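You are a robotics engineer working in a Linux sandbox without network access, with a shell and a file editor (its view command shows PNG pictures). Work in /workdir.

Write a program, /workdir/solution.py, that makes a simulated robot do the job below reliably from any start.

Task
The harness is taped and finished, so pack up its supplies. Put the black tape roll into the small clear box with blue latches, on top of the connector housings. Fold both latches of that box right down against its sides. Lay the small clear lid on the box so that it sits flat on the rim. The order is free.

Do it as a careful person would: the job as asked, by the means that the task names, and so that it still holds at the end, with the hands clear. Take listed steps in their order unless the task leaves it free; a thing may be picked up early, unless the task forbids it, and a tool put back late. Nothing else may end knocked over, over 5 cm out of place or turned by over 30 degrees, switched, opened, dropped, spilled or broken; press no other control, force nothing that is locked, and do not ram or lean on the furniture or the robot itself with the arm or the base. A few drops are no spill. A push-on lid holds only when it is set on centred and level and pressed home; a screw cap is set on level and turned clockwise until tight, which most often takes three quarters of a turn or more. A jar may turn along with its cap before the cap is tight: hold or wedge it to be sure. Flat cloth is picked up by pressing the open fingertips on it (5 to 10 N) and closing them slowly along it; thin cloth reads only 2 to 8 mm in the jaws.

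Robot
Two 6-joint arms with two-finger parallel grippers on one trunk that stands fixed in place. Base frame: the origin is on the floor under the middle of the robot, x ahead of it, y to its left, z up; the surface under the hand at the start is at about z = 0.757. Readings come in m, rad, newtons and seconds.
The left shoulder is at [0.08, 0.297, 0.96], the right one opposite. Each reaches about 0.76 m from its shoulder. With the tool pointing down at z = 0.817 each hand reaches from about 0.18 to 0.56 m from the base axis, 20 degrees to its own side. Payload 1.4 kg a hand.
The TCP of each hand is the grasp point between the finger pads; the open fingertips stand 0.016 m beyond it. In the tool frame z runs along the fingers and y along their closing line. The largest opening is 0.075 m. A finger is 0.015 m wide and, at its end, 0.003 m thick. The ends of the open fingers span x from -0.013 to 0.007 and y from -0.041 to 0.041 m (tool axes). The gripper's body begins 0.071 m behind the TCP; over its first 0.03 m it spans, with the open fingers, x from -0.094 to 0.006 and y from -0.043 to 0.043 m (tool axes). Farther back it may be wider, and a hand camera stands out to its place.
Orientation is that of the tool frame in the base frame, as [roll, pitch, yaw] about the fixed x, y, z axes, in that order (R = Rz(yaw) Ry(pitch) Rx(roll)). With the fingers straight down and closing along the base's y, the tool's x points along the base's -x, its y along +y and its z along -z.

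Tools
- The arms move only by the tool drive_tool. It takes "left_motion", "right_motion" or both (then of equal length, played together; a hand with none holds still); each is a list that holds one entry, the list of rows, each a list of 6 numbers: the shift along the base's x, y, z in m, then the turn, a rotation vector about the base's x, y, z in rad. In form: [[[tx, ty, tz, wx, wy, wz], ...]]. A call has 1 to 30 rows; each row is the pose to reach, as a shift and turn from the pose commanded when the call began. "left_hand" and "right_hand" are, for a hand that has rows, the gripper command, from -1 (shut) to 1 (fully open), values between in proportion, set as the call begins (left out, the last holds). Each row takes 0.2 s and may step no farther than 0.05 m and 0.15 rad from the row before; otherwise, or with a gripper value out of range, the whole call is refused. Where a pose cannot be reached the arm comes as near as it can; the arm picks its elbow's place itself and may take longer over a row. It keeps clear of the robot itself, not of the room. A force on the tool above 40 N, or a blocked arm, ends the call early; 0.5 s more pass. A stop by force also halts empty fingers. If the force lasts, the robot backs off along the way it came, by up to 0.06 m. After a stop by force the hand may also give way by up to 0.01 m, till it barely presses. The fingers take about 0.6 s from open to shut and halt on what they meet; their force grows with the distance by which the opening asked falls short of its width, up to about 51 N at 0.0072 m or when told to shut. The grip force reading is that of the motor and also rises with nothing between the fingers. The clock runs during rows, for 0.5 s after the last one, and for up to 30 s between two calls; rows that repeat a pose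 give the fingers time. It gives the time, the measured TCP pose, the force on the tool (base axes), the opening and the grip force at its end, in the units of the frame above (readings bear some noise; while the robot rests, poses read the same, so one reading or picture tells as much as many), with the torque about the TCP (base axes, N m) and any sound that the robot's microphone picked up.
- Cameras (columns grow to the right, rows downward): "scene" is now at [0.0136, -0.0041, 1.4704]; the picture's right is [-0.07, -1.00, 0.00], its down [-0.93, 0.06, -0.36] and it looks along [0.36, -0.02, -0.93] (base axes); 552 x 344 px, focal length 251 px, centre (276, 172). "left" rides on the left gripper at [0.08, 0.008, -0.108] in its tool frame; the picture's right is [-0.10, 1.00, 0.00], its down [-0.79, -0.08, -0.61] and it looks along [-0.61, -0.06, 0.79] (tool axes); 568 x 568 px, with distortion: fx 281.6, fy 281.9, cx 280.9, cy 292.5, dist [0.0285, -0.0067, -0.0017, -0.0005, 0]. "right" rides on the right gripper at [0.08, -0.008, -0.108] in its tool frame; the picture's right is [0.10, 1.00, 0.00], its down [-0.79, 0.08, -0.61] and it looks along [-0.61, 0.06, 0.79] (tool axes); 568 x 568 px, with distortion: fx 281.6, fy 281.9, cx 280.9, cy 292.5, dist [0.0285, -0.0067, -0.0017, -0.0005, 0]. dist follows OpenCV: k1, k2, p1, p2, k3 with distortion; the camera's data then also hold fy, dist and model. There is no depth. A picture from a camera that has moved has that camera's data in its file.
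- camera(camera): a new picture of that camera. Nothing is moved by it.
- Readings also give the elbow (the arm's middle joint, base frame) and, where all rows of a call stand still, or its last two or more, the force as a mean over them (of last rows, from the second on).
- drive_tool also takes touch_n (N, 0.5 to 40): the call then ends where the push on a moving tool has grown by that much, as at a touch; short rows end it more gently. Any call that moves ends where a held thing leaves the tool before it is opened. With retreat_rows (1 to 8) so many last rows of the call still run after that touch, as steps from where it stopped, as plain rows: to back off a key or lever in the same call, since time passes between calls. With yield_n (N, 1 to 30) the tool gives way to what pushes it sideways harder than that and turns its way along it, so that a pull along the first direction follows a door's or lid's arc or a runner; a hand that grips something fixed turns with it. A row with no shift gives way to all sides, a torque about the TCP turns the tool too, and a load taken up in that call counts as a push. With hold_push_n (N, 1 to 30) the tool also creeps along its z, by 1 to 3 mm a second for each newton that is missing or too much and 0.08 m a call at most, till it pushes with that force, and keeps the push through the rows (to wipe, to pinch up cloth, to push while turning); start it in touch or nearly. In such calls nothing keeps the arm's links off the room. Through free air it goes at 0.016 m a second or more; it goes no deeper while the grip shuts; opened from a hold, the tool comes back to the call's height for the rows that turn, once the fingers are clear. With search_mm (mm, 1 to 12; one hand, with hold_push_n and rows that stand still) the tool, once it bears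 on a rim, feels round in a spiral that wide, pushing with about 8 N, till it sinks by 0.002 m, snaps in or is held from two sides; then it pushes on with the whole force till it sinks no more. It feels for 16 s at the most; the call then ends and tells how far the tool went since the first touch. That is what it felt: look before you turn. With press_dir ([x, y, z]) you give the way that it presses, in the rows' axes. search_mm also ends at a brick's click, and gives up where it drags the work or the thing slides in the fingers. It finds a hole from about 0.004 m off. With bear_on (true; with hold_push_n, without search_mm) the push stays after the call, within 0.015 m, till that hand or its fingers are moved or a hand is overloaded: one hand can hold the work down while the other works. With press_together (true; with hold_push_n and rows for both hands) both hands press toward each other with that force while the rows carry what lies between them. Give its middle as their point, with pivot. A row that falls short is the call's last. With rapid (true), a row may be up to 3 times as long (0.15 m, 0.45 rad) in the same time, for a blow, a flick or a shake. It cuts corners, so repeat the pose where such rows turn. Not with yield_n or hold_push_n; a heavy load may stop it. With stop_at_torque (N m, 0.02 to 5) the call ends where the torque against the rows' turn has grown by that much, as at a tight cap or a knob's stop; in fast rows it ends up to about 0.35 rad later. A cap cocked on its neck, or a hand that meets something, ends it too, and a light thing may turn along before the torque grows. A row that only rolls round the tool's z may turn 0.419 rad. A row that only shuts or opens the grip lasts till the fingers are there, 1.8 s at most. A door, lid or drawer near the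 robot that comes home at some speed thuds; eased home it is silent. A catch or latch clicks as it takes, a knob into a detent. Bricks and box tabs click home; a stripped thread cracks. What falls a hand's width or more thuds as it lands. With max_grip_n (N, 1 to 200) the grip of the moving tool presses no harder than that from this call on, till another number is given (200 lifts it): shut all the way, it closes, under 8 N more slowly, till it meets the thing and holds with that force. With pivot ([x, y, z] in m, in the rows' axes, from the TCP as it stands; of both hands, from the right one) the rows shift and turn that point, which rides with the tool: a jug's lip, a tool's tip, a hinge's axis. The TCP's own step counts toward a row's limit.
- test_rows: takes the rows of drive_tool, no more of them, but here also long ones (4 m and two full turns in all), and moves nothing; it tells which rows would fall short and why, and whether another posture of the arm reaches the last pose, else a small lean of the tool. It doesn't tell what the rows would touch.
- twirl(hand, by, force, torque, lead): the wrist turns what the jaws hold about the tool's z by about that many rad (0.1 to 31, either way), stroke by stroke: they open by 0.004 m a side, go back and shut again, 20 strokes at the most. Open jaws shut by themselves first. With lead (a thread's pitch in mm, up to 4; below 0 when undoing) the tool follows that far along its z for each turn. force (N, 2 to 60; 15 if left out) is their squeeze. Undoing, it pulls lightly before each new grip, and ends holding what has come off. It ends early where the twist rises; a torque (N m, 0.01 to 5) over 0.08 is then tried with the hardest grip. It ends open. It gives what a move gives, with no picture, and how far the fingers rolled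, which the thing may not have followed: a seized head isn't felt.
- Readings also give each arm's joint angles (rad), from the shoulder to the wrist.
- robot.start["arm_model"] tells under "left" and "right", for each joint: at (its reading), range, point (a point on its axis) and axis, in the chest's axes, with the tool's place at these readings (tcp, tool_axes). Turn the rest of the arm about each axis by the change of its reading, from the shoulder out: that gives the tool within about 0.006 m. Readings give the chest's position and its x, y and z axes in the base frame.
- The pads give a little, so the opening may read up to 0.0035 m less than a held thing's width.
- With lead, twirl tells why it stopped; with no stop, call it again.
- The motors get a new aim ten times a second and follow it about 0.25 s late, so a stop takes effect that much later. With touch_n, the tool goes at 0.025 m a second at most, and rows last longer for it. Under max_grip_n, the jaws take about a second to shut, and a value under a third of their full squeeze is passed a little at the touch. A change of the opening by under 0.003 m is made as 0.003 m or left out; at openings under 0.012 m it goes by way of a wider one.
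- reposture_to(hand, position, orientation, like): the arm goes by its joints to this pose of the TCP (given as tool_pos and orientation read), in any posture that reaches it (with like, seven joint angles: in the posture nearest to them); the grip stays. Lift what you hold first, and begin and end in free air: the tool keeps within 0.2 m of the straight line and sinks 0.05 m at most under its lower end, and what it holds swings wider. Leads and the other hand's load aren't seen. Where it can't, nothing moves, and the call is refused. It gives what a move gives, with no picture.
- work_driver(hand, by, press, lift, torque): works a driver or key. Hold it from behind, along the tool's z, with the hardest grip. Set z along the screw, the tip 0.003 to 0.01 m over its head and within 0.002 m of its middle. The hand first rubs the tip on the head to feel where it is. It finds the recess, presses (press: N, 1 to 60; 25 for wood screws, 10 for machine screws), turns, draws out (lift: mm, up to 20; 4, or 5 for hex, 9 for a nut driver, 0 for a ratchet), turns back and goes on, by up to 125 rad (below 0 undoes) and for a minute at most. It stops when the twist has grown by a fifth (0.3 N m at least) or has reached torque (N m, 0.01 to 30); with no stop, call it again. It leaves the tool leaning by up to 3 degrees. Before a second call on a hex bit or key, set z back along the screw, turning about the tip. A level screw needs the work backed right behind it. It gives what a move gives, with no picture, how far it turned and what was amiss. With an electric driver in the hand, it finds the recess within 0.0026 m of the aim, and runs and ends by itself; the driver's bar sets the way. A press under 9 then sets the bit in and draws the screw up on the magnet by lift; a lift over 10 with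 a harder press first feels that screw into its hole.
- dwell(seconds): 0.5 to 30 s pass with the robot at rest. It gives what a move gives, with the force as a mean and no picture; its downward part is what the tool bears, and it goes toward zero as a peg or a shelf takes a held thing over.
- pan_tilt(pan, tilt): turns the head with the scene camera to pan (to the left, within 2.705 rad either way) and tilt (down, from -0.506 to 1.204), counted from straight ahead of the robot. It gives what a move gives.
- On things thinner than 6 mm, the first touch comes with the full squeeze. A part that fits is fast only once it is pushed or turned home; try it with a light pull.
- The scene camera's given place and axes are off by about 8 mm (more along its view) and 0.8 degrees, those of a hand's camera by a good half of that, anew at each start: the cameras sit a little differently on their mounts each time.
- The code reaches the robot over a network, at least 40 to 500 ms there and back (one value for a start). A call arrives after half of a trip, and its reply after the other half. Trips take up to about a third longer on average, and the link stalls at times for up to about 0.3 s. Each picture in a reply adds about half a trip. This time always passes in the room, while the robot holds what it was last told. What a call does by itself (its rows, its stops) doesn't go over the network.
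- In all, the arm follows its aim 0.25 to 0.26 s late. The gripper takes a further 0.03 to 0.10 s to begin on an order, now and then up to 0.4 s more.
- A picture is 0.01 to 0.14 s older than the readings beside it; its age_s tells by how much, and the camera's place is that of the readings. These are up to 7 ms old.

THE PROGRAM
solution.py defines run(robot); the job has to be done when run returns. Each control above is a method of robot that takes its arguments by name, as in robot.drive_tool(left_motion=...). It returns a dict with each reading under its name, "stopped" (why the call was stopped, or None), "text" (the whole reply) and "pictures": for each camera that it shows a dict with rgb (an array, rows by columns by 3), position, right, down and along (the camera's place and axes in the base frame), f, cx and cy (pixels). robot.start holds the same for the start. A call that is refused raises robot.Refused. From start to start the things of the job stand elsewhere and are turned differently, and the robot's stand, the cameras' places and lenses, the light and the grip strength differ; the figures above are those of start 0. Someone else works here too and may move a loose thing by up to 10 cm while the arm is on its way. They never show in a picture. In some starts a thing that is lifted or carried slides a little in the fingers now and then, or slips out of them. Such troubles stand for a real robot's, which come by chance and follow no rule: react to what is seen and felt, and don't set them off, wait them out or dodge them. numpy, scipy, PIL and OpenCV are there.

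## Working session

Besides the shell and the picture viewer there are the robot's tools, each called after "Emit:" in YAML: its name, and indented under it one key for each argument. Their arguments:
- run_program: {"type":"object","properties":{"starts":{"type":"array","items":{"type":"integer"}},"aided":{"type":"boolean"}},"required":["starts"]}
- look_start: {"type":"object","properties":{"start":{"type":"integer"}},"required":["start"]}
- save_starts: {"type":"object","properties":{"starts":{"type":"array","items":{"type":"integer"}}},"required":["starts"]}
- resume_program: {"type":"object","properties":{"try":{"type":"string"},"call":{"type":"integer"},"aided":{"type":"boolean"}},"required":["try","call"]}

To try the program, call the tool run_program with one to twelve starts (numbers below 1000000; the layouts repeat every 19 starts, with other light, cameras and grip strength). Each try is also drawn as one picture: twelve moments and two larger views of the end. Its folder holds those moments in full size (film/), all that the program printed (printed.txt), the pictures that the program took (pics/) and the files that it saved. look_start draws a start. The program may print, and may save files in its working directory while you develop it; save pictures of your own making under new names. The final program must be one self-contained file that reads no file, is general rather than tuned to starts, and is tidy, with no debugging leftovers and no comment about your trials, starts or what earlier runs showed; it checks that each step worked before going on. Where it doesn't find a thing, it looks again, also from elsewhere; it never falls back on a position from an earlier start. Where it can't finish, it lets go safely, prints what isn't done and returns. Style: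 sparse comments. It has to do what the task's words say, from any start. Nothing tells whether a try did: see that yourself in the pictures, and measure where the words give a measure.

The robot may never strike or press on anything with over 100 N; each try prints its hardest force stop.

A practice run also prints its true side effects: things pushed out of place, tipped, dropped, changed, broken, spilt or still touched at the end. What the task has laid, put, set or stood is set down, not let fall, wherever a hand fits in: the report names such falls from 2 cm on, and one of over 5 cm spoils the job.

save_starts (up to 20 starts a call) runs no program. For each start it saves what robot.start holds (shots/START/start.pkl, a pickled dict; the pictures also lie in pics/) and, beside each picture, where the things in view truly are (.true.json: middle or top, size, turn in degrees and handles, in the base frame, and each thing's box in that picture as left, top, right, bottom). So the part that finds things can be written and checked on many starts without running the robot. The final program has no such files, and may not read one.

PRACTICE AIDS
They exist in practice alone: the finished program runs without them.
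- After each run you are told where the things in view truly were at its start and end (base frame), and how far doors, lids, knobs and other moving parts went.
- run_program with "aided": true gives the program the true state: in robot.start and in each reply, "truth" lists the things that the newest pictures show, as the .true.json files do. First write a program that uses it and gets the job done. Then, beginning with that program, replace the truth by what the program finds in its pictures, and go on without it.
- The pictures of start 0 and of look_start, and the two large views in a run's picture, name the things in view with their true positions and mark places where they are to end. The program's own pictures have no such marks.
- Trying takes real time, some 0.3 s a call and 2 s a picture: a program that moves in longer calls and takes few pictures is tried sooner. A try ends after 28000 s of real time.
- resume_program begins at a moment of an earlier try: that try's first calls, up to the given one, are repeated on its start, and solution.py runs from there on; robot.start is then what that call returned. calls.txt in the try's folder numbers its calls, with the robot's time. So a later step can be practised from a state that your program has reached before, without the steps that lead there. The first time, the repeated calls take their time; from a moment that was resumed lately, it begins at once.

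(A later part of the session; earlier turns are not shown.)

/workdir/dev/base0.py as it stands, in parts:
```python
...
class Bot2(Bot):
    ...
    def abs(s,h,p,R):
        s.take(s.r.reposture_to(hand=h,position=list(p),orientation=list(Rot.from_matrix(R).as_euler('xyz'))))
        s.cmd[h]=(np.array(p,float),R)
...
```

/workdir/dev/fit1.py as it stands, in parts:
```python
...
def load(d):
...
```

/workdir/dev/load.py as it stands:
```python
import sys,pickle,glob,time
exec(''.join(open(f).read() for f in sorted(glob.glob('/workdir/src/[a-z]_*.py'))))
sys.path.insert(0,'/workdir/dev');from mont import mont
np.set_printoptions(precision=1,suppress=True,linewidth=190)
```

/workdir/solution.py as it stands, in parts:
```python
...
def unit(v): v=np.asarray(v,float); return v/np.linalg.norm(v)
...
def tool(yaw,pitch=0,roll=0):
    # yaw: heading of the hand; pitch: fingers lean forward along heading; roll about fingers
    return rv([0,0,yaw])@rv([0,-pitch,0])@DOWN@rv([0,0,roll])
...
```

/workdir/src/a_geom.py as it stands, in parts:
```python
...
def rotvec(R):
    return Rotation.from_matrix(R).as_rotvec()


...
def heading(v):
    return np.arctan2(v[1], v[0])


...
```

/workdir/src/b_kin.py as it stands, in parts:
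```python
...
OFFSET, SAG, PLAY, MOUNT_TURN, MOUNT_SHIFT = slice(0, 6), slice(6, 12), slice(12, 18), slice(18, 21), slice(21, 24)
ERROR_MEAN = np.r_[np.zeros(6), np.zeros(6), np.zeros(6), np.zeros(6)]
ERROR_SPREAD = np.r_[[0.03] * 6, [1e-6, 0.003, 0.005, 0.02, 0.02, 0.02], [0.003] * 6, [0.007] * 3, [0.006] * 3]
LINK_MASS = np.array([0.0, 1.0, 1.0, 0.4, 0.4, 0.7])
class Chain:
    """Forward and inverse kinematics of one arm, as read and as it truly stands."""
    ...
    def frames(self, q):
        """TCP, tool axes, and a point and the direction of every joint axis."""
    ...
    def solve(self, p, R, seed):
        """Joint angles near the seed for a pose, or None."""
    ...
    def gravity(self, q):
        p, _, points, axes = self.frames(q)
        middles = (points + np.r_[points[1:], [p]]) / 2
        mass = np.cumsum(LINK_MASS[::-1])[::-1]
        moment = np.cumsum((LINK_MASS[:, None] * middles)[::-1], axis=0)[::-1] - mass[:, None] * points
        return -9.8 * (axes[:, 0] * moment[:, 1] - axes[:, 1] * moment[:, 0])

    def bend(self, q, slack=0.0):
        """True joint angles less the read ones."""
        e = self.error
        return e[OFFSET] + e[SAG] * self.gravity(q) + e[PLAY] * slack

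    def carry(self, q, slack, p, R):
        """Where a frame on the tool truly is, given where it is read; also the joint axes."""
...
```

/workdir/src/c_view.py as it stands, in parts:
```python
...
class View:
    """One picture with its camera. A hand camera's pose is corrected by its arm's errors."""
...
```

View /workdir/start0/pics/000_scene.png

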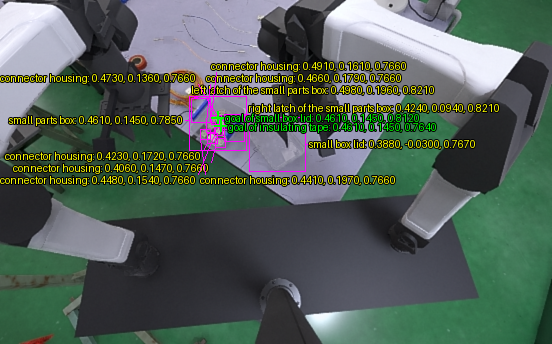

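View /workdir/start0/pics/000_left.png

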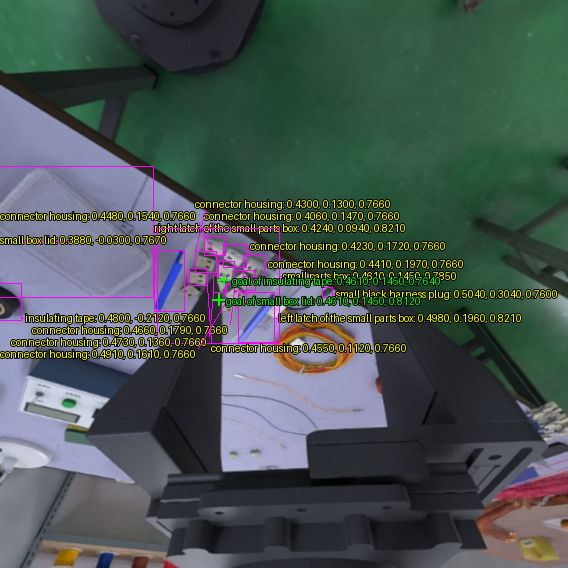

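```bash
cd /workdir && for d in runs/*; do echo $d; ls $d $d/pics | tr '\n' ' ' | head -c 900; echo; done; cat dev/mont.py; cat dev/e3.py dev/e4.py
```

```text
runs/002_start0
runs/002_start0: calls.txt film film.png pics printed.txt solution.py  runs/002_start0/pics: 000_left.json 000_left.png 000_right.json 000_right.png 000_scene.json 000_scene.png 003_right.json 003_right.png 005_right.json 005_right.png 008_right.json 008_right.png 010_right.json 010_right.png 013_right.json 013_right.png 017_left.json 017_left.png 019_left.json 019_left.png 021_left.json 021_left.png 024_left.json 024_left.png 025_scene.json 025_scene.png 
runs/003_start0
runs/003_start0: calls.txt film film.png pics printed.txt solution.py  runs/003_start0/pics: 000_left.json 000_left.png 000_right.json 000_right.png 000_scene.json 000_scene.png 003_right.json 003_right.png 008_right.json 008_right.png 014_right.json 014_right.png 020_right.json 020_right.png 026_right.json 026_right.png 031_right.json 031_right.png 033_right.json 033_right.png 036_right.json 036_right.png 038_right.json 038_right.png 040_right.json 040_right.png 043_left.json 043_left.png 045_left.json 045_left.png 046_scene.json 046_scene.png 
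runs/004_start0
runs/004_start0: calls.txt film film.png log.pkl pics printed.txt sfm.pkl solution.py  runs/004_start0/pics: 000_left.json 000_left.png 000_right.json 000_right.png 000_scene.json 000_scene.png 005_scene.json 005_scene.png 007_scene.json 007_scene.png 011_right.json 011_right.png 013_right.json 013_right.png 016_right.json 016_right.png 018_right.json 018_right.png 021_right.json 021_right.png 023_right.json 023_right.png 026_right.json 026_right.png 028_right.json 028_right.png 031_right.json 031_right.png 033_right.json 033_right.png 036_right.json 036_right.png 038_right.json 038_right.png 041_right.json 041_right.png 043_right.json 043_right.png 046_right.json 046_right.png 048_right.json 048_right.png 051_right.json 051_right.png 053_right.json 053_right.png 056_right.json 056_right.png 058_right.json 058_right.png 061_right.json 061_right.png 063_right.json 063_right.png 066_right.
runs/004_start17
runs/004_start17: calls.txt film film.png log.pkl pics printed.txt sfm.pkl solution.py  runs/004_start17/pics: 000_left.json 000_left.png 000_right.json 000_right.png 000_scene.json 000_scene.png 005_scene.json 005_scene.png 007_scene.json 007_scene.png 010_right.json 010_right.png 013_right.json 013_right.png 015_right.json 015_right.png 018_right.json 018_right.png 020_right.json 020_right.png 022_right.json 022_right.png 025_right.json 025_right.png 027_right.json 027_right.png 030_right.json 030_right.png 032_right.json 032_right.png 035_right.json 035_right.png 037_right.json 037_right.png 040_right.json 040_right.png 042_right.json 042_right.png 045_right.json 045_right.png 047_right.json 047_right.png 050_right.json 050_right.png 052_right.json 052_right.png 055_right.json 055_right.png 057_right.json 057_right.png 060_right.json 060_right.png 062_right.json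 062_right.png 064_righ
runs/004_start2
runs/004_start2: calls.txt film film.png log.pkl pics printed.txt sfm.pkl solution.py  runs/004_start2/pics: 000_left.json 000_left.png 000_right.json 000_right.png 000_scene.json 000_scene.png 004_scene.json 004_scene.png 006_scene.json 006_scene.png 009_right.json 009_right.png 012_right.json 012_right.png 014_right.json 014_right.png 016_right.json 016_right.png 019_right.json 019_right.png 021_right.json 021_right.png 024_right.json 024_right.png 026_right.json 026_right.png 028_right.json 028_right.png 031_right.json 031_right.png 033_right.json 033_right.png 035_right.json 035_right.png 038_right.json 038_right.png 040_right.json 040_right.png 043_right.json 043_right.png 045_right.json 045_right.png 047_right.json 047_right.png 050_right.json 050_right.png 052_right.json 052_right.png 054_right.json 054_right.png 057_right.json 057_right.png 059_right.json 059_right.png 061_right.
runs/005_start0
runs/005_start0: calls.txt film film.png pics printed.txt solution.py  runs/005_start0/pics: 000_left.json 000_left.png 000_right.json 000_right.png 000_scene.json 000_scene.png 004_left.json 004_left.png 007_left.json 007_left.png 010_left.json 010_left.png 014_right.json 014_right.png 022_left.json 022_left.png 025_left.json 025_left.png 027_left.json 027_left.png 029_left.json 029_left.png 032_left.json 032_left.png 034_left.json 034_left.png 036_left.json 036_left.png 039_left.json 039_left.png 041_left.json 041_left.png 
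runs/006_start0
runs/006_start0: film film.png pics printed.txt solution.py  runs/006_start0/pics: 000_left.json 000_left.png 000_right.json 000_right.png 000_scene.json 000_scene.png 
runs/007_start0
runs/007_start0: calls.txt film film.png pics printed.txt solution.py  runs/007_start0/pics: 000_left.json 000_left.png 000_right.json 000_right.png 000_scene.json 000_scene.png 005_right.json 005_right.png 010_right.json 010_right.png 013_right.json 013_right.png 020_left.json 020_left.png 023_left.json 023_left.png 025_left.json 025_left.png 027_left.json 027_left.png 030_left.json 030_left.png 032_left.json 032_left.png 034_left.json 034_left.png 037_left.json 037_left.png 039_left.json 039_left.png 041_left.json 041_left.png 044_left.json 044_left.png 046_left.json 046_left.png 048_left.json 048_left.png 051_left.json 051_left.png 053_left.json 053_left.png 055_left.json 055_left.png 058_left.json 058_left.png 060_left.json 060_left.png 062_left.json 062_left.png 065_left.json 065_left.png 067_left.json 067_left.png 069_left.json 069_left.png 
import sys,cv2,numpy as np
def mont(files,out,cols,scale=1.0,crop=None,label=True):
    ims=[]
    for f in files:
        im=cv2.imread(f) if isinstance(f,str) else f
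        if crop: im=im[crop[1]:crop[3],crop[0]:crop[2]]
        im=cv2.resize(im,None,fx=scale,fy=scale,interpolation=cv2.INTER_CUBIC if scale>1 else cv2.INTER_AREA)
        if label and isinstance(f,str): cv2.putText(im,f[-32:],(3,12),0,0.4,(0,255,255),1)
        ims.append(im)
    h=max(i.shape[0] for i in ims);w=max(i.shape[1] for i in ims)
    rows=(len(ims)+cols-1)//cols
    M=np.zeros((rows*h,cols*w,3),np.uint8)
    for k,i in enumerate(ims): M[k//cols*h:k//cols*h+i.shape[0],k%cols*w:k%cols*w+i.shape[1]]=i
    cv2.imwrite(out,M)
if __name__=='__main__':
    mont(sys.argv[4:],sys.argv[1],int(sys.argv[2]),float(sys.argv[3]))
def run(robot):
    b=Bot2(robot); rng=np.random.default_rng(0)
    park={'left':([0.2,0.5,1.0],tool(0.5)),'right':([0.2,-0.5,1.0],tool(-0.5))}
    for h in park: b.abs(h,*park[h]); b.rec(h,'park')
    for pan,tilt in [(0,0.95),(0,0.75)]:
        b.take(robot.pan_tilt(pan=pan,tilt=tilt)); b.rec('left','scene',b.pic('scene'))
    box=np.array(b.truth['small parts box']['centre'])
    for h,sg in (('right',-1),('left',1)):
        k=b.kin[h]; n=0
        b.to(h,[0.35,sg*0.2,1.0],tool(0),grip=-1)
        while n<26:
            p=np.array([rng.uniform(0.3,0.6),box[1]+rng.uniform(-0.25,0.15),rng.uniform(0.89,1.0)])
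            head=np.arctan2(p[1]-sg*0.3,p[0]-0.06)
            R=tool(head,rng.uniform(-0.15,0.5),rng.uniform(-1.2,1.2))
            if np.linalg.norm(p-b.cmd[h][0])>0.3 or np.linalg.norm(rlog(R@b.cmd[h][1].T))>1.5: continue
            q,e=k.ik(p,R,b.q(h))
            if e>1e-3 or min((q-k.lo).min(),(k.hi-q).min())<0.1: continue
            b.to(h,p,R,hold=2); b.rec(h,'view',b.pic(h)); n+=1
        p=np.array([0.42,sg*0.05,0.90]);R=tool(-sg*0.5,0.1)
        b.to(h,p,R); b.rec(h,'step',b.pic(h))
        for ax in np.eye(3):
            for dlt in [2,4,6,8,12,16,20,16,12,8,4,0,-4,-8,-12,0]:
                b.to(h,p+ax*dlt*1e-3); b.rec(h,'step',b.pic(h) if dlt in(20,-12) else None)
        b.take(robot.dwell(seconds=3)); b.rec(h,'dwell')
        b.to(h,[0.3,sg*0.3,1.0],tool(0)); b.to(h,*park[h])
    b.save()
def run(robot):
    b=Bot2(robot)
    b.abs('right',[0.25,-0.3,1.0],tool(0))
    t=b.truth['left latch of the small parts box']; piv=np.array(t['pivot']); box=np.array(b.truth['small parts box']['centre'])
    out=piv-box;out[2]=0;out=unit(out); head=np.arctan2(out[1],out[0])-np.pi/2; al=np.array([np.cos(head),np.sin(head),0])
    Z=np.array([0,0,1.]);R=tool(head)
    b.abs('left',piv+0.1*Z,R)
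    b.to('left',piv+0.06*Z+0.03*al,R,grip=-1); b.pic('left')
    b.to('left',piv+0.06*Z-0.04*al,R); b.pic('left')
    b.to('left',piv+0.06*Z-0.08*al,R); b.to('left',piv+0.02*Z-0.08*al,tool(head,0.3)); b.pic('left')
    b.to('left',piv+0.06*Z-0.08*al,R)
    # right camera watches
    b.to('right',box-0.16*al-0.03*out+0.07*Z+0.0*Z,tool(0.6,0.2),grip=-1); b.pic('right')
    b.to('right',[0.25,-0.2,1.0],tool(0))
    p=piv+0.06*Z-0.022*out
    b.to('left',p,R); p=piv+0.036*Z-0.022*out; b.to('left',p); b.fine('left',p); b.pic('left'); b.show('left'); b.tr('parts box')
    for i in range(8):
        b.to('left',b.cmd['left'][0]+0.006*out,step=0.003); b.pic('left'); b.show('left'); b.tr('parts box')
```

```bash
cd /workdir && python3 dev/mont.py dev/a.png 3 0.9 runs/005_start0/pics/007_left.png runs/005_start0/pics/010_left.png runs/005_start0/pics/014_right.png runs/003_start0/pics/031_right.png runs/003_start0/pics/043_left.png runs/003_start0/pics/045_left.png; cat runs/005_start0/printed.txt | cut -c1-220 | tail -40
```

```text
 t 23.7 [0.4839, 0.1797, 0.8407] [-3.142, 0.012, 2.52] F [-0.3, 1.1, 0.7] M [-0.02, 0.07, -0.04] w 0.0 39.3 stop None
     TRUE left latch o {'centre': [0.498, 0.196, 0.821], 'now': 180.0}
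     TRUE right latch  {'centre': [0.424, 0.094, 0.821], 'now': 180.0}
     TRUE small parts  {'centre': [0.461, 0.145, 0.785], 'yaw': -126.0, 'tilt': 0}
 t 25.6 [0.4858, 0.1815, 0.8387] [-3.14, 0.01, 2.524] F [-6.5, 1.7, -0.7] M [-0.01, -0.01, 0.04] w 0.0 39.8 stop None
     TRUE left latch o {'centre': [0.498, 0.196, 0.821], 'now': 180.0}
     TRUE right latch  {'centre': [0.424, 0.094, 0.821], 'now': 180.0}
     TRUE small parts  {'centre': [0.461, 0.145, 0.785], 'yaw': -126.0, 'tilt': 0}
 t 27.5 [0.4896, 0.1837, 0.8392] [3.142, 0.012, 2.522] F [-6.6, 1.5, -1.3] M [-0.04, -0.05, 0.04] w 0.0 39.6 stop None
     TRUE left latch o {'centre': [0.498, 0.196, 0.821], 'now': 180.0}
     TRUE right latch  {'centre': [0.424, 0.094, 0.821], 'now': 180.0}
     TRUE small parts  {'centre': [0.461, 0.145, 0.785], 'yaw': -126.0, 'tilt': 0}
 t 29.4 [0.4934, 0.1889, 0.8404] [-3.141, 0.014, 2.522] F [-3.0, 0.9, 1.3] M [-0.12, 0.02, 0.07] w 0.0 39.2 stop None
     TRUE left latch o {'centre': [0.498, 0.196, 0.821], 'now': 180.0}
     TRUE right latch  {'centre': [0.424, 0.094, 0.821], 'now': 180.0}
     TRUE small parts  {'centre': [0.461, 0.145, 0.785], 'yaw': -126.0, 'tilt': 0}
 t 31.1 [0.4948, 0.1929, 0.8405] [-3.141, 0.01, 2.522] F [-7.2, 2.0, -0.2] M [-0.04, 0.0, 0.05] w 0.0 39.1 stop None
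     TRUE left latch o {'centre': [0.499, 0.199, 0.821], 'now': 180.0}
     TRUE right latch  {'centre': [0.427, 0.096, 0.821], 'now': 180.0}
     TRUE small parts  {'centre': [0.463, 0.148, 0.785], 'yaw': -125.0, 'tilt': 0}
 t 32.9 [0.4988, 0.1989, 0.8405] [-3.14, 0.005, 2.524] F [-12.8, 2.9, -0.3] M [-0.01, -0.02, 0.08] w 0.0 39.6 stop None
     TRUE left latch o {'centre': [0.502, 0.206, 0.821], 'now': 180.0}
     TRUE right latch  {'centre': [0.435, 0.099, 0.821], 'now': 180.0}
     TRUE small parts  {'centre': [0.469, 0.152, 0.785], 'yaw': -122.0, 'tilt': 0}
 t 34.6 [0.5024, 0.2029, 0.8407] [3.141, 0.009, 2.522] F [-6.9, 1.2, 0.3] M [0.01, 0.0, 0.02] w 0.0 39.5 stop None
     TRUE left latch o {'centre': [0.506, 0.209, 0.821], 'now': 180.0}
     TRUE right latch  {'centre': [0.435, 0.105, 0.821], 'now': 180.0}
     TRUE small parts  {'centre': [0.471, 0.157, 0.785], 'yaw': -124.0, 'tilt': 0}
 t 36.4 [0.5066, 0.2083, 0.8409] [-3.141, 0.009, 2.524] F [2.9, -0.6, -0.3] M [-0.01, 0.05, 0.05] w 0.0 40.0 stop None
     TRUE left latch o {'centre': [0.51, 0.215, 0.821], 'now': 180.0}
     TRUE right latch  {'centre': [0.443, 0.108, 0.821], 'now': 180.0}
     TRUE small parts  {'centre': [0.476, 0.162, 0.785], 'yaw': -122.0, 'tilt': 0}
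 t 38.1 [0.5087, 0.2135, 0.8408] [-3.141, 0.009, 2.522] F [-9.7, 1.4, -0.3] M [0.01, 0.05, 0.03] w 0.0 39.2 stop None
     TRUE left latch o {'centre': [0.512, 0.22, 0.821], 'now': 180.0}
     TRUE right latch  {'centre': [0.448, 0.112, 0.821], 'now': 180.0}
     TRUE small parts  {'centre': [0.48, 0.166, 0.785], 'yaw': -121.0, 'tilt': 0}
```

View /workdir/dev/a.png

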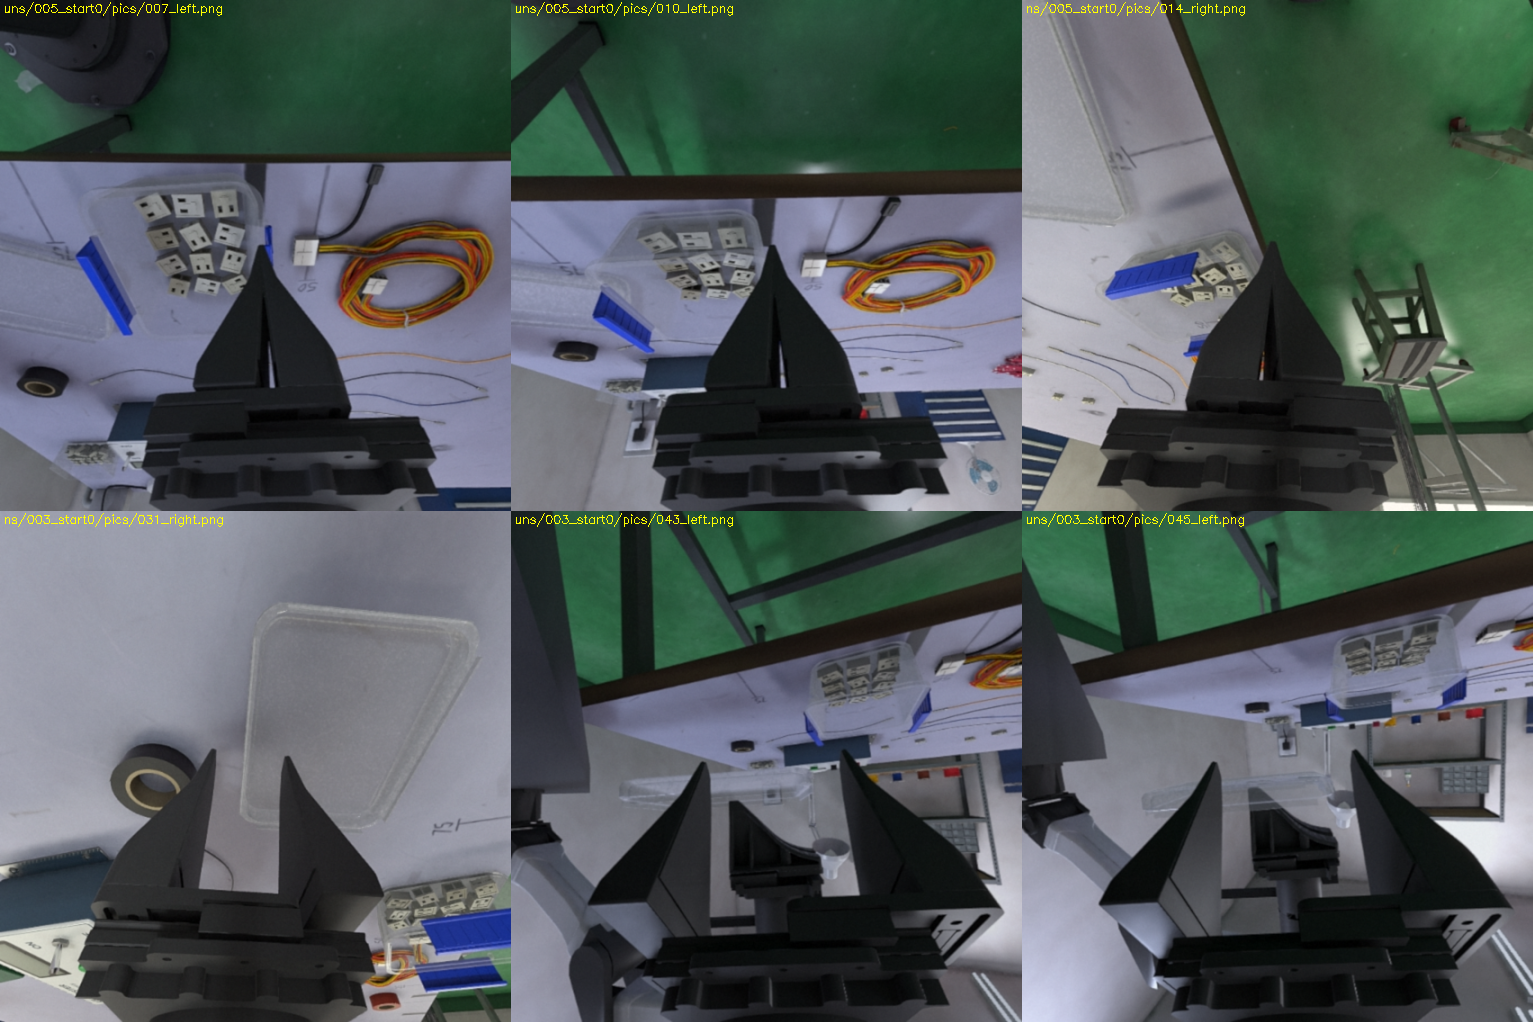

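```bash
cd /workdir && cat > dev/lag.py <<'EOF'
exec(open('dev/load.py').read())
for d in ['runs/004_start0','runs/004_start2','runs/004_start17']:
    D=pickle.load(open(d+'/log.pkl','rb'))
    for h in HANDS:
        ch=Chain(D['model'][h],np.array([0,0,0.96]));L=[r for r in D['log'] if r['h']==h and r['tag'] in('view','step')]
        fk=np.array([np.r_[ch.frames(r['q'])[0]-r['read'][0],rotvec(ch.frames(r['q'])[1]@r['read'][1].T)] for r in L])
        Q=np.array([r['q'] for r in L]);C=np.array([ch.solve(*r['cmd'],r['q'])-ch.solve(*r['read'],r['q']) for r in L])
        G=np.array([ch.gravity(q) for q in Q]);dq=np.diff(Q,axis=0,prepend=Q[:1]);big=np.array([r['tag']=='view' for r in L])
        print(d,h,'fk err',np.abs(fk).max(0)*1000)
        for j in range(6):
            o=''
            for name,m in(('big',big&(np.abs(dq[:,j])>0.05)),('small',~big&(np.abs(dq[:,j])>0.0025)&(np.abs(dq[:,j])<0.05))):
                if m.sum()<5: continue
                A=np.c_[np.sign(dq[m,j]),np.ones(m.sum())];x=np.linalg.lstsq(A,C[m,j],rcond=None)[0]
                o+=' %s n%d d=%.1f b=%.1f res %.1f |'%(name,m.sum(),x[0]*1e3,x[1]*1e3,(A@x-C[m,j]).std()*1e3)
            print('   J',j+1,o,'G',G[:,j].mean().round(1))
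EOF
python3 dev/lag.py
```

```text
runs/004_start0 left fk err [0.7 0.7 0.8 2.3 2.5 2.5]
   J 1  big n21 d=3.8 b=-1.1 res 4.4 | small n24 d=3.6 b=-0.3 res 1.1 | G 0.0
   J 2  big n25 d=10.9 b=0.2 res 7.4 | small n27 d=14.1 b=-2.3 res 3.7 | G 9.9
   J 3  big n24 d=9.5 b=-2.4 res 13.7 | small n43 d=7.8 b=-2.7 res 5.6 | G 5.2
   J 4  big n24 d=3.2 b=1.8 res 9.6 | small n45 d=4.9 b=0.6 res 3.2 | G 0.2
   J 5  G -0.0
   J 6  big n23 d=4.0 b=-2.3 res 4.4 | small n21 d=5.1 b=2.3 res 0.9 | G 0.0Traceback (most recent call last):
  File "/workdir/dev/lag.py", line 7, in <module>
    Q=np.array([r['q'] for r in L]);C=np.array([ch.solve(*r['cmd'],r['q'])-ch.solve(*r['read'],r['q']) for r in L])
                                                ~~~~~~~~~~~~~~~~~~~~~~~~~~^~~~~~~~~~~~~~~~~~~~~~~~~~~~
TypeError: unsupported operand type(s) for -: 'NoneType' and 'float'
```

```bash
cd /workdir && cat > dev/lag.py <<'EOF'
exec(open('dev/load.py').read())
for d in ['runs/004_start0','runs/004_start2','runs/004_start17']:
    D=pickle.load(open(d+'/log.pkl','rb'))
    for h in HANDS:
        ch=Chain(D['model'][h],np.array([0,0,0.96]));L=[r for r in D['log'] if r['h']==h and r['tag'] in('view','step')]
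        rows=[]
        for a,r in zip(L,L[1:]):
            qc=ch.solve(*r['cmd'],r['q']);qr=ch.solve(*r['read'],r['q'])
            s=0.75
            pm=a['cmd'][0]+(r['cmd'][0]-a['cmd'][0])*s;Rm=rot(rotvec(r['cmd'][1]@a['cmd'][1].T)*s)@a['cmd'][1]
            qm=ch.solve(pm,Rm,r['q'])
            if qc is None or qr is None or qm is None: print('none',r['q'],r['cmd'][0]);continue
            rows.append((r['tag']=='view',qc-qr,qc-qm,r['q']-a['q'],ch.gravity(r['q'])))
        big=np.array([r[0] for r in rows]);C,E,dq,G=[np.array([r[i] for r in rows]) for i in(1,2,3,4)]
        print(d,h)
        for j in range(6):
            o=''
            for name,m in(('big',big&(np.abs(E[:,j])>0.02)&(E[:,j]*dq[:,j]>0)),('small',~big&(np.abs(dq[:,j])>0.0025)&(np.abs(dq[:,j])<0.05))):
                if m.sum()<5: continue
                A=np.c_[np.sign(dq[m,j]),np.ones(m.sum())];x=np.linalg.lstsq(A,C[m,j],rcond=None)[0]
                o+=' %s n%d d=%.1f b=%.1f res %.1f |'%(name,m.sum(),x[0]*1e3,x[1]*1e3,(A@x-C[m,j]).std()*1e3)
            print('   J',j+1,o)
        if h=='left' and d.endswith('t0'):
            for r in rows[-49:-17]:print(r[1]*1e3,r[3]*1e3)
EOF
python3 dev/lag.py
```

```text
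runs/004_start0 left
   J 1  big n20 d=3.6 b=-1.3 res 4.4 | small n24 d=3.6 b=-0.3 res 1.1 |
   J 2  big n23 d=11.5 b=-0.4 res 6.3 | small n27 d=14.1 b=-2.3 res 3.7 |
   J 3  big n18 d=11.0 b=-1.5 res 13.4 | small n43 d=7.8 b=-2.7 res 5.6 |
   J 4  big n18 d=6.3 b=-1.3 res 8.8 | small n45 d=4.9 b=0.6 res 3.2 |
   J 5 
   J 6  big n22 d=4.2 b=-2.5 res 4.4 | small n21 d=5.1 b=2.3 res 0.9 |
[  4.6  22.7 -31.6  15.6  -3.3   9.2] [  235.   956. -1145.   325.   -22.   969.]
[  3.6  17.3 -21.9  11.3  -3.4   8.2] [  0.  16. -26.  10.   0.  -2.]
[  1.   18.4 -23.9  13.1  -3.7   5.7] [  0.   9. -14.   5.   0.   0.]
[-0.3 11.6 -7.5  3.5 -4.1  2.3] [ -2.  12. -26.  13.   0.   2.]
[ -1.6  12.8 -12.3   7.2  -4.2   1.1] [  0.   9. -13.   5.   0.  -2.]
[-4.  11.7 -5.9  1.7 -4.7 -3.3] [ -3.  19. -40.  19.   0.   0.]
[ -3.4  12.2 -11.6   6.9  -6.5  -2.7] [ -5.  21. -31.  12.   0.  -5.]
[-2.3  9.  -8.   6.5 -6.4 -1.6] [ -6.  24. -42.  18.   0.  -5.]
[  0.2 -10.3   7.7  -3.9  -6.8   2.7] [ 2. -3. 26. -9.  0.  0.]
[  3.3 -20.8   7.3  -5.   -4.5   5.7] [  4.  -7.  31. -12.   0.   1.]
[  2.7 -17.4   9.7  -6.8  -5.7   7.1] [  3. -23.  32. -12.   0.   4.]
[  2.1 -19.7  11.8  -9.4  -4.5   6.4] [  5. -17.  33. -14.   0.   5.]
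[  2.3 -18.9   9.4  -6.7  -2.5   6.6] [  6. -18.  28. -13.   0.   5.]
[  1.7 -16.6   7.6  -6.4  -3.5   6. ] [  5. -19.  33. -13.   0.   5.]
[  4.4 -21.   12.8  -8.3  -3.2   6.8] [  2. -12.  25. -11.   0.   4.]
[  4.5 -14.5   2.4  -3.2  -3.2   8.9] [  5. -23.  38. -17.   0.   3.]
[-4.3 17.5 -7.1  4.2 -3.3 -1.5] [ -5.  18. -77.  28.   0.  -5.]
[-2.1  9.6  4.9 -2.7 -2.8 -0.4] [-6.  1. -2.  3.  0. -2.]
[-4.2  3.7  6.  -4.1 -4.4 -2.5] [-3.  0. 11. -3.  0. -3.]
[-4.4 -0.7  7.8 -4.5 -4.2 -3.8] [-2.  0.  5. -2.  0. -2.]
[-4.1 -7.3  8.2 -5.5 -5.4 -2.6] [-5.  0. 12. -5.  0. -5.]
[ -3.  -17.    3.7  -5.3  -6.3  -2.6] [-9. -1. 23. -9.  0. -9.]
[ -4.8 -14.5   3.4  -1.4  -5.9  -3.3] [ -5. -13.  18.  -9.  -2.  -5.]
[ -4.9 -11.2  -3.7  -1.5  -5.9  -4.4] [ -7. -13.  26.  -9.   0.  -7.]
[  0.8   0.5 -20.8   5.8  -5.5   1.2] [ 2.  0. -4.  2.  0.  2.]
[ 4.2  7.3 -6.8  5.3 -4.3  6.8] [  3.   1. -29.   5.   2.   2.]
[ 5.6 10.5 -8.2  6.4 -4.4  8.2] [  7.   9. -20.   9.   0.   5.]
[  3.4  14.4 -15.3   9.7  -3.5   8.1] [  9.   9. -15.   7.   0.   9.]
[ 2.9  7.4 -6.8  5.1 -3.4  7.5] [  9.  17. -25.   9.   0.   8.]
[ 3.   7.5 -6.1  6.5 -1.6  7.6] [  7.  12. -21.   8.   0.   7.]
[ 3.7  6.2 -1.9  3.6 -1.8  6.4] [  5.  13. -24.  11.   0.   7.]
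[ 3.5  9.3 -9.5  7.1 -1.5  8.1] [  7.  10. -18.   9.   0.   5.]
none [0.7 1.1 0.4 1.2 1.6 0.3] [0.5 0.1 0.9]
runs/004_start0 right
   J 1  big n17 d=2.3 b=-1.4 res 2.8 | small n24 d=4.6 b=-0.9 res 1.8 |
   J 2  big n18 d=13.1 b=-1.9 res 9.4 | small n31 d=14.1 b=-0.1 res 3.7 |
   J 3  big n22 d=6.3 b=-0.9 res 17.5 | small n45 d=6.7 b=-5.4 res 7.6 |
   J 4  big n14 d=5.5 b=0.7 res 11.5 | small n48 d=5.0 b=3.9 res 5.0 |
   J 5 
   J 6  big n22 d=6.1 b=-1.2 res 3.5 | small n18 d=7.2 b=-1.4 res 1.3 |
runs/004_start2 left
   J 1  big n23 d=2.3 b=-0.3 res 2.0 | small n27 d=3.4 b=-0.8 res 1.7 |
   J 2  big n21 d=13.5 b=0.0 res 5.9 | small n23 d=15.1 b=0.6 res 2.9 |
   J 3  big n22 d=8.1 b=-1.7 res 11.0 | small n42 d=9.0 b=-5.3 res 3.8 |
   J 4  big n19 d=4.8 b=0.8 res 7.2 | small n43 d=6.2 b=2.0 res 2.5 |
   J 5  big n5 d=4.1 b=0.4 res 1.1 |
   J 6  big n23 d=6.8 b=-0.6 res 2.7 | small n21 d=6.2 b=0.7 res 1.2 |
runs/004_start2 right
   J 1  big n19 d=1.3 b=-0.0 res 2.9 | small n23 d=3.6 b=0.6 res 1.7 |
   J 2  big n18 d=10.0 b=-3.2 res 6.5 | small n29 d=15.0 b=-2.4 res 2.2 |
   J 3  big n23 d=3.8 b=1.7 res 9.3 | small n46 d=7.8 b=0.1 res 3.7 |
   J 4  big n16 d=3.8 b=-2.1 res 6.4 | small n44 d=6.3 b=-2.0 res 2.3 |
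   J 5 
   J 6  big n22 d=5.1 b=-0.6 res 2.7 | small n19 d=5.4 b=1.6 res 0.7 |
runs/004_start17 left
   J 1  big n22 d=2.1 b=0.7 res 3.1 | small n24 d=3.6 b=-0.5 res 1.0 |
   J 2  big n20 d=13.4 b=-2.1 res 10.3 | small n23 d=14.0 b=4.5 res 3.1 |
   J 3  big n22 d=8.3 b=0.2 res 17.4 | small n42 d=7.0 b=-12.2 res 4.4 |
   J 4  big n21 d=5.6 b=-0.8 res 8.2 | small n45 d=5.1 b=6.6 res 2.3 |
   J 5 
   J 6  big n23 d=7.2 b=0.9 res 3.8 | small n18 d=6.2 b=-0.6 res 1.4 |
runs/004_start17 right
   J 1  big n19 d=3.6 b=-3.1 res 3.4 | small n23 d=4.7 b=1.4 res 1.9 |
   J 2  big n21 d=12.7 b=3.0 res 7.9 | small n30 d=12.4 b=0.2 res 4.1 |
   J 3  big n21 d=9.0 b=-7.6 res 15.2 | small n47 d=5.5 b=-6.4 res 5.7 |
   J 4  big n14 d=7.7 b=-0.3 res 11.4 | small n47 d=4.0 b=4.6 res 3.8 |
   J 5 
   J 6  big n23 d=5.1 b=-2.1 res 4.3 | small n19 d=6.9 b=1.4 res 1.1 |
```

```bash
cd /workdir && python3 - <<'EOF'
import re
s=open('src/b_kin.py').read()
s=s.replace("ERROR_MEAN = np.r_[np.zeros(6), np.zeros(6), np.zeros(6), np.zeros(6)]",
"ERROR_MEAN = np.r_[np.zeros(6), [0, 0.0008, 0, 0.006, 0.005, 0.01], [-0.0022] + [-0.0003] * 5, np.zeros(6)]")
s=s.replace("ERROR_SPREAD = np.r_[[0.03] * 6, [1e-6, 0.003, 0.005, 0.02, 0.02, 0.02], [0.003] * 6, [0.007] * 3, [0.006] * 3]",
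"ERROR_SPREAD = np.r_[[0.02] * 3, [0.045] * 3, [1e-6, 0.001, 0.002, 0.006, 0.006, 0.01], [0.001] * 6, [0.007] * 6]")
open('src/b_kin.py','w').write(s)
EOF
cat > src/e_rig.py <<'EOF'


# ---------------------------------------------------------------- moving the arms

STICTION = np.array([0.004, 0.014, 0.008, 0.005, 0.004, 0.006])  # rad by which each joint trails its aim
ROW_SHIFT, ROW_TURN = 0.04, 0.12


class Setback(Exception):
    """A step that did not go as planned."""


def apart(a, b):
    """Distance and angle between two poses."""
    return np.linalg.norm(a[0] - b[0]), np.linalg.norm(rotvec(a[1] @ b[1].T))


def between(a, b, share):
    return a[0] + share * (b[0] - a[0]), rot(share * rotvec(b[1] @ a[1].T)) @ a[1]


def line(a, b, step):
    distance, angle = apart(a, b)
    n = int(max(1, np.ceil(distance / step), np.ceil(angle / (ROW_TURN * min(1, 0.3 + step / ROW_SHIFT)))))
    return [between(a, b, (i + 1) / n) for i in range(n)]


class Arm:
    """One arm. Its methods take and give true poses; `read` and `aim` are poses as the motors have them."""

    def __init__(self, rig, name):
        start = rig.robot.start
        self.rig, self.name, self.side = rig, name, 1 if name == "left" else -1
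        self.chain = Chain(start["arm_model"][name], np.array(start["chest position"]))
        self.q, self.slack = np.array(start[name + "_joint angles"])[JOINTS], np.zeros(6)
        self.update(start)
        self.aim = self.read

    def update(self, reply):
        if self.name + "_tool_pos" not in reply:
            return
        q = np.array(reply[self.name + "_joint angles"])[JOINTS]
        self.slack = np.where(np.abs(q - self.q) > 0.0015, np.sign(q - self.q), self.slack)
        self.q = q
        self.read = (np.array(reply[self.name + "_tool_pos"]),
                     Rotation.from_euler("xyz", reply[self.name + "_orientation"]).as_matrix())
        self.force, self.width = np.array(reply[self.name + "_force"]), reply[self.name + "_width"]

    @property
    def pose(self):
        return self.chain.carry(self.q, self.slack, *self.read)[:2]

    def joints_for(self, pose, seed=None, margin=0.03):
        """Read joint angles at which the tool truly has this pose, or None."""
        chain = self.chain
        seed = self.q if seed is None else seed
        true = chain.solve(*pose, seed + chain.bend(seed))
        if true is None:
            return None
        q = true - chain.bend(true - chain.bend(true))
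        return q if min((q - chain.low).min(), (chain.high - q).min()) > margin else None

    def drive(self, aims, grip=None, **options):
        """Run through aims. True if nothing stopped the arm."""
        aims = list(aims)
        if grip is not None:
            options[self.name + "_hand"] = float(grip)
        while aims:
            p, R = self.aim
            n = next((i for i, aim in enumerate(aims[:30]) if apart(aim, self.aim)[1] > 1.4), 30)
            part, aims = aims[:n], aims[n:]
            rows = [np.r_[a[0] - p, rotvec(a[1] @ R.T)].tolist() for a in part]
            reply = self.rig.call("drive_tool", **{self.name + "_motion": [rows]}, **options)
            self.aim = self.read if reply["stopped"] else part[-1]
            if reply["stopped"]:
                return False
        return True

    def swing(self, q, grip=None):
        """Go to read joint angles along a straight line of the joints."""
        start = self.chain.solve(*self.aim, self.q)
        start = self.q if start is None else start
        goal = q + STICTION * np.clip((q - self.q) / 0.02, -1, 1)
        aims, last = [], self.aim
        for share in np.linspace(0, 1, 2 + int(np.abs(goal - start).max() / 0.02))[1:]:
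            aim = self.chain.frames(start + share * (goal - start))[:2]
            distance, angle = apart(aim, last)
            if share == 1 or distance > 0.7 * ROW_SHIFT or angle > 0.7 * ROW_TURN:
                aims += line(last, aim, ROW_SHIFT)
                last = aim
        if not self.drive(aims + [last], grip):
            raise Setback(f"the {self.name} arm was stopped on its way")

    def aims_for(self, poses, step):
        aims, last, q = [], self.aim, self.q
        for pose in poses:
            new = self.joints_for(pose, q, 0.0)
            if new is None:
                raise Setback(f"a pose is out of the {self.name} arm's reach")
            aim = self.chain.frames(new + STICTION * np.clip((new - q) / 0.01, -1, 1))[:2]
            aims += line(last, aim, step)
            last, q = aim, new
        return aims

    def slide(self, *poses, step=0.02, grip=None, **options):
        """Go through poses along straight lines. True if nothing stopped the arm."""
        return self.drive(self.aims_for(poses, step), grip, **options)

    def nudge(self, shift, step=0.02, grip=None, **options):
        return self.drive(line(self.aim, (self.aim[0] + shift, self.aim[1]), step), grip, **options)

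    def hold(self, rows=1, grip=None, **options):
        return self.drive([self.aim] * rows, grip, **options)

    def settle(self, pose, tolerance=0.0015, tries=5):
        """Work off what the joints' friction leaves of the way to a pose. Returns the distance left."""
        goal = self.joints_for(pose, margin=0.0)
        for i in range(tries):
            distance, angle = apart(self.pose, pose)
            aimed = self.chain.solve(*self.aim, self.q)
            if goal is None or aimed is None or (distance < tolerance and angle < 8 * tolerance):
                break
            miss = goal - self.q
            way = np.sign(miss) * (np.abs(miss) > 0.0025)
            loose = np.clip(0.7 * STICTION - way * (aimed - self.q), 0, 1.5 * STICTION) * (i < 2)
            aimed = np.clip(aimed + way * (np.abs(miss) + loose), goal - 0.05, goal + 0.05)
            self.drive(line(self.aim, self.chain.frames(aimed)[:2], 0.01))
        return apart(self.pose, pose)[0]

    def look(self):
        picture = self.rig.call("camera", camera=self.name)["pictures"][self.name]
        return View(picture, self.chain, self.q, self.slack, self.read, self.width)


class Rig:
    """The robot with its two arms."""

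    def __init__(self, robot):
        self.robot = robot
        self.arms = self.left, self.right = [Arm(self, name) for name in HANDS]

    def call(self, control, **arguments):
        reply = getattr(self.robot, control)(**arguments)
        for arm in self.arms:
            arm.update(reply)
        return reply

    def other(self, arm):
        return self.right if arm is self.left else self.left

    def overview(self):
        return View(self.call("camera", camera="scene")["pictures"]["scene"])
EOF
cat > dev/x_common.py <<'EOF'


# ---- dev helpers
import pickle, time, os
np.set_printoptions(precision=4, suppress=True, linewidth=170)
TRUTH = {}
_call = Rig.call
def _logged(self, control, **a):
    r = _call(self, control, **a)
    for t in r.get('truth', []) or []:
        TRUTH[t['name']] = t
    self.last = r
    self.ncalls = getattr(self, 'ncalls', 0) + 1
    if r.get('stopped'): print('   STOPPED', control, r['stopped'])
    for l in r.get('text', '').split('\n'):
        if 'sound' in l.lower() or 'hear' in l.lower(): print('   SOUND', l[:200])
    return r
Rig.call = _logged
def seed_truth(robot):
    for t in robot.start.get('truth', []) or []: TRUTH[t['name']] = t
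def tr(*ns):
    return ' | '.join(k[:11] + ' ' + ' '.join(str(t[f]) for f in (('now',) if 'now' in t else ('centre', 'yaw', 'tilt', 'foot_top_z')) if f in t) for n in ns for k, t in TRUTH.items() if n in k)
def save_state(rig, name, **extra):
    pickle.dump(dict(arms=[(a.chain.error, a.aim, a.slack) for a in rig.arms], model=MODEL[0], truth=TRUTH, **extra), open(name, 'wb'))
MODEL = [None]
def load_state(robot, name):
    D = pickle.load(open(name, 'rb'))
    for k, v in D['model'].items(): robot.start.setdefault(k, v)
    rig = Rig(robot)
    for a, (e, aim, s) in zip(rig.arms, D['arms']): a.chain.error, a.aim, a.slack = e, aim, s
    TRUTH.update(D['truth']); MODEL[0] = D['model']
    return rig, D
def dump_views(views):
    return [dict(v.__dict__, chain=None if v.chain is None else ('left' if v.chain.points[0][1] > 0 else 'right')) for v in views]
def undump_views(L, chains):
    out = []
    for d in L:
        v = View.__new__(View); v.__dict__.update(d); v.chain = chains.get(d['chain']); out.append(v)
    return out
EOF
cat > dev/x1.py <<'EOF'


def parked(arm):
    return np.array([0.2, 0.5 * arm.side, 1.0]), tool(0.5 * arm.side)


def facing(arm, p):
    return heading(p - arm.chain.points[0])


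def viewpoints(arm, targets, count, height=(0.14, 0.22)):
    rng = np.random.default_rng(1)
    options = []
    while len(options) < 12 * count:
        target = targets[len(options) % len(targets)]
        R = tool(facing(arm, target) + rng.uniform(-0.4, 0.4), rng.uniform(-0.2, 0.5), rng.uniform(-1.3, 1.3))
        sight = R @ unit([rng.uniform(-0.6, -0.3), rng.uniform(-0.25, 0.25), 1])
        eye = R @ [0.08, 0, -0.108]
        z = target[2] + rng.uniform(*height)
        p = target + sight * (z + eye[2] - target[2]) / sight[2] - eye
        q = arm.joints_for((p, R), margin=0.1)
        if q is not None and p[0] > 0.22 and q[2] > 0.5 and -arm.side * p[1] < 0.2:
            options.append(q)
    options = np.array(options)
    scaled = options / options.std(0) ** 0.7
    chosen = [0]
    while len(chosen) < count:
        gap = np.linalg.norm(scaled[:, None] - scaled[chosen], axis=2).min(1)
        gap[np.arange(len(options)) % len(targets) != len(chosen) % len(targets)] = -1
        chosen.append(gap.argmax())
    route, q = [], arm.q
    while chosen:
        k = min(chosen, key=lambda k: np.abs(options[k] - q).max())
        chosen.remove(k); q = options[k]; route.append(q)
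    return route


def run(robot):
    seed_truth(robot); MODEL[0] = {k: robot.start[k] for k in ('arm_model', 'chest position')}
    rig = Rig(robot)
    for arm in rig.arms[::1 if rig.left.q[0] > -9 else -1]:
        arm.swing(arm.joints_for(parked(arm)), 1)
    rig.call('pan_tilt', pan=0, tilt=0.95)
    scene = rig.overview()
    T = {k: np.r_[TRUTH[n]['centre'][:2], 0.757] for k, n in (('box', 'small parts box'), ('lid', 'small box lid'), ('tape', 'insulating tape'))}
    views = []
    for arm, targets, n in ((rig.left, [T['box'], T['box'], T['lid']], 12), (rig.right, [T['box'], T['lid'], T['tape']], 15)):
        t0 = time.process_time(); route = viewpoints(arm, targets, n); print('plan', time.process_time() - t0)
        for q in route:
            arm.swing(q); views.append(arm.look())
            print(arm.name, arm.read[0], (arm.q - q) * 1000)
        arm.swing(arm.joints_for(parked(arm)))
    print('calls', rig.ncalls, rig.last['time'])
    save_state(rig, 'state.pkl', views=dump_views(views + [scene]))
EOF
cat > dev/build.sh <<'EOF'
#!/bin/bash
# dev/build.sh xN : experiment build
cd /workdir; cat src/[a-z]_*.py dev/x_common.py dev/$1.py > solution.py; python3 -c "import ast;ast.parse(open('solution.py').read())"
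EOF
chmod +x dev/build.sh; dev/build.sh x1
```

```text
(no output)
```

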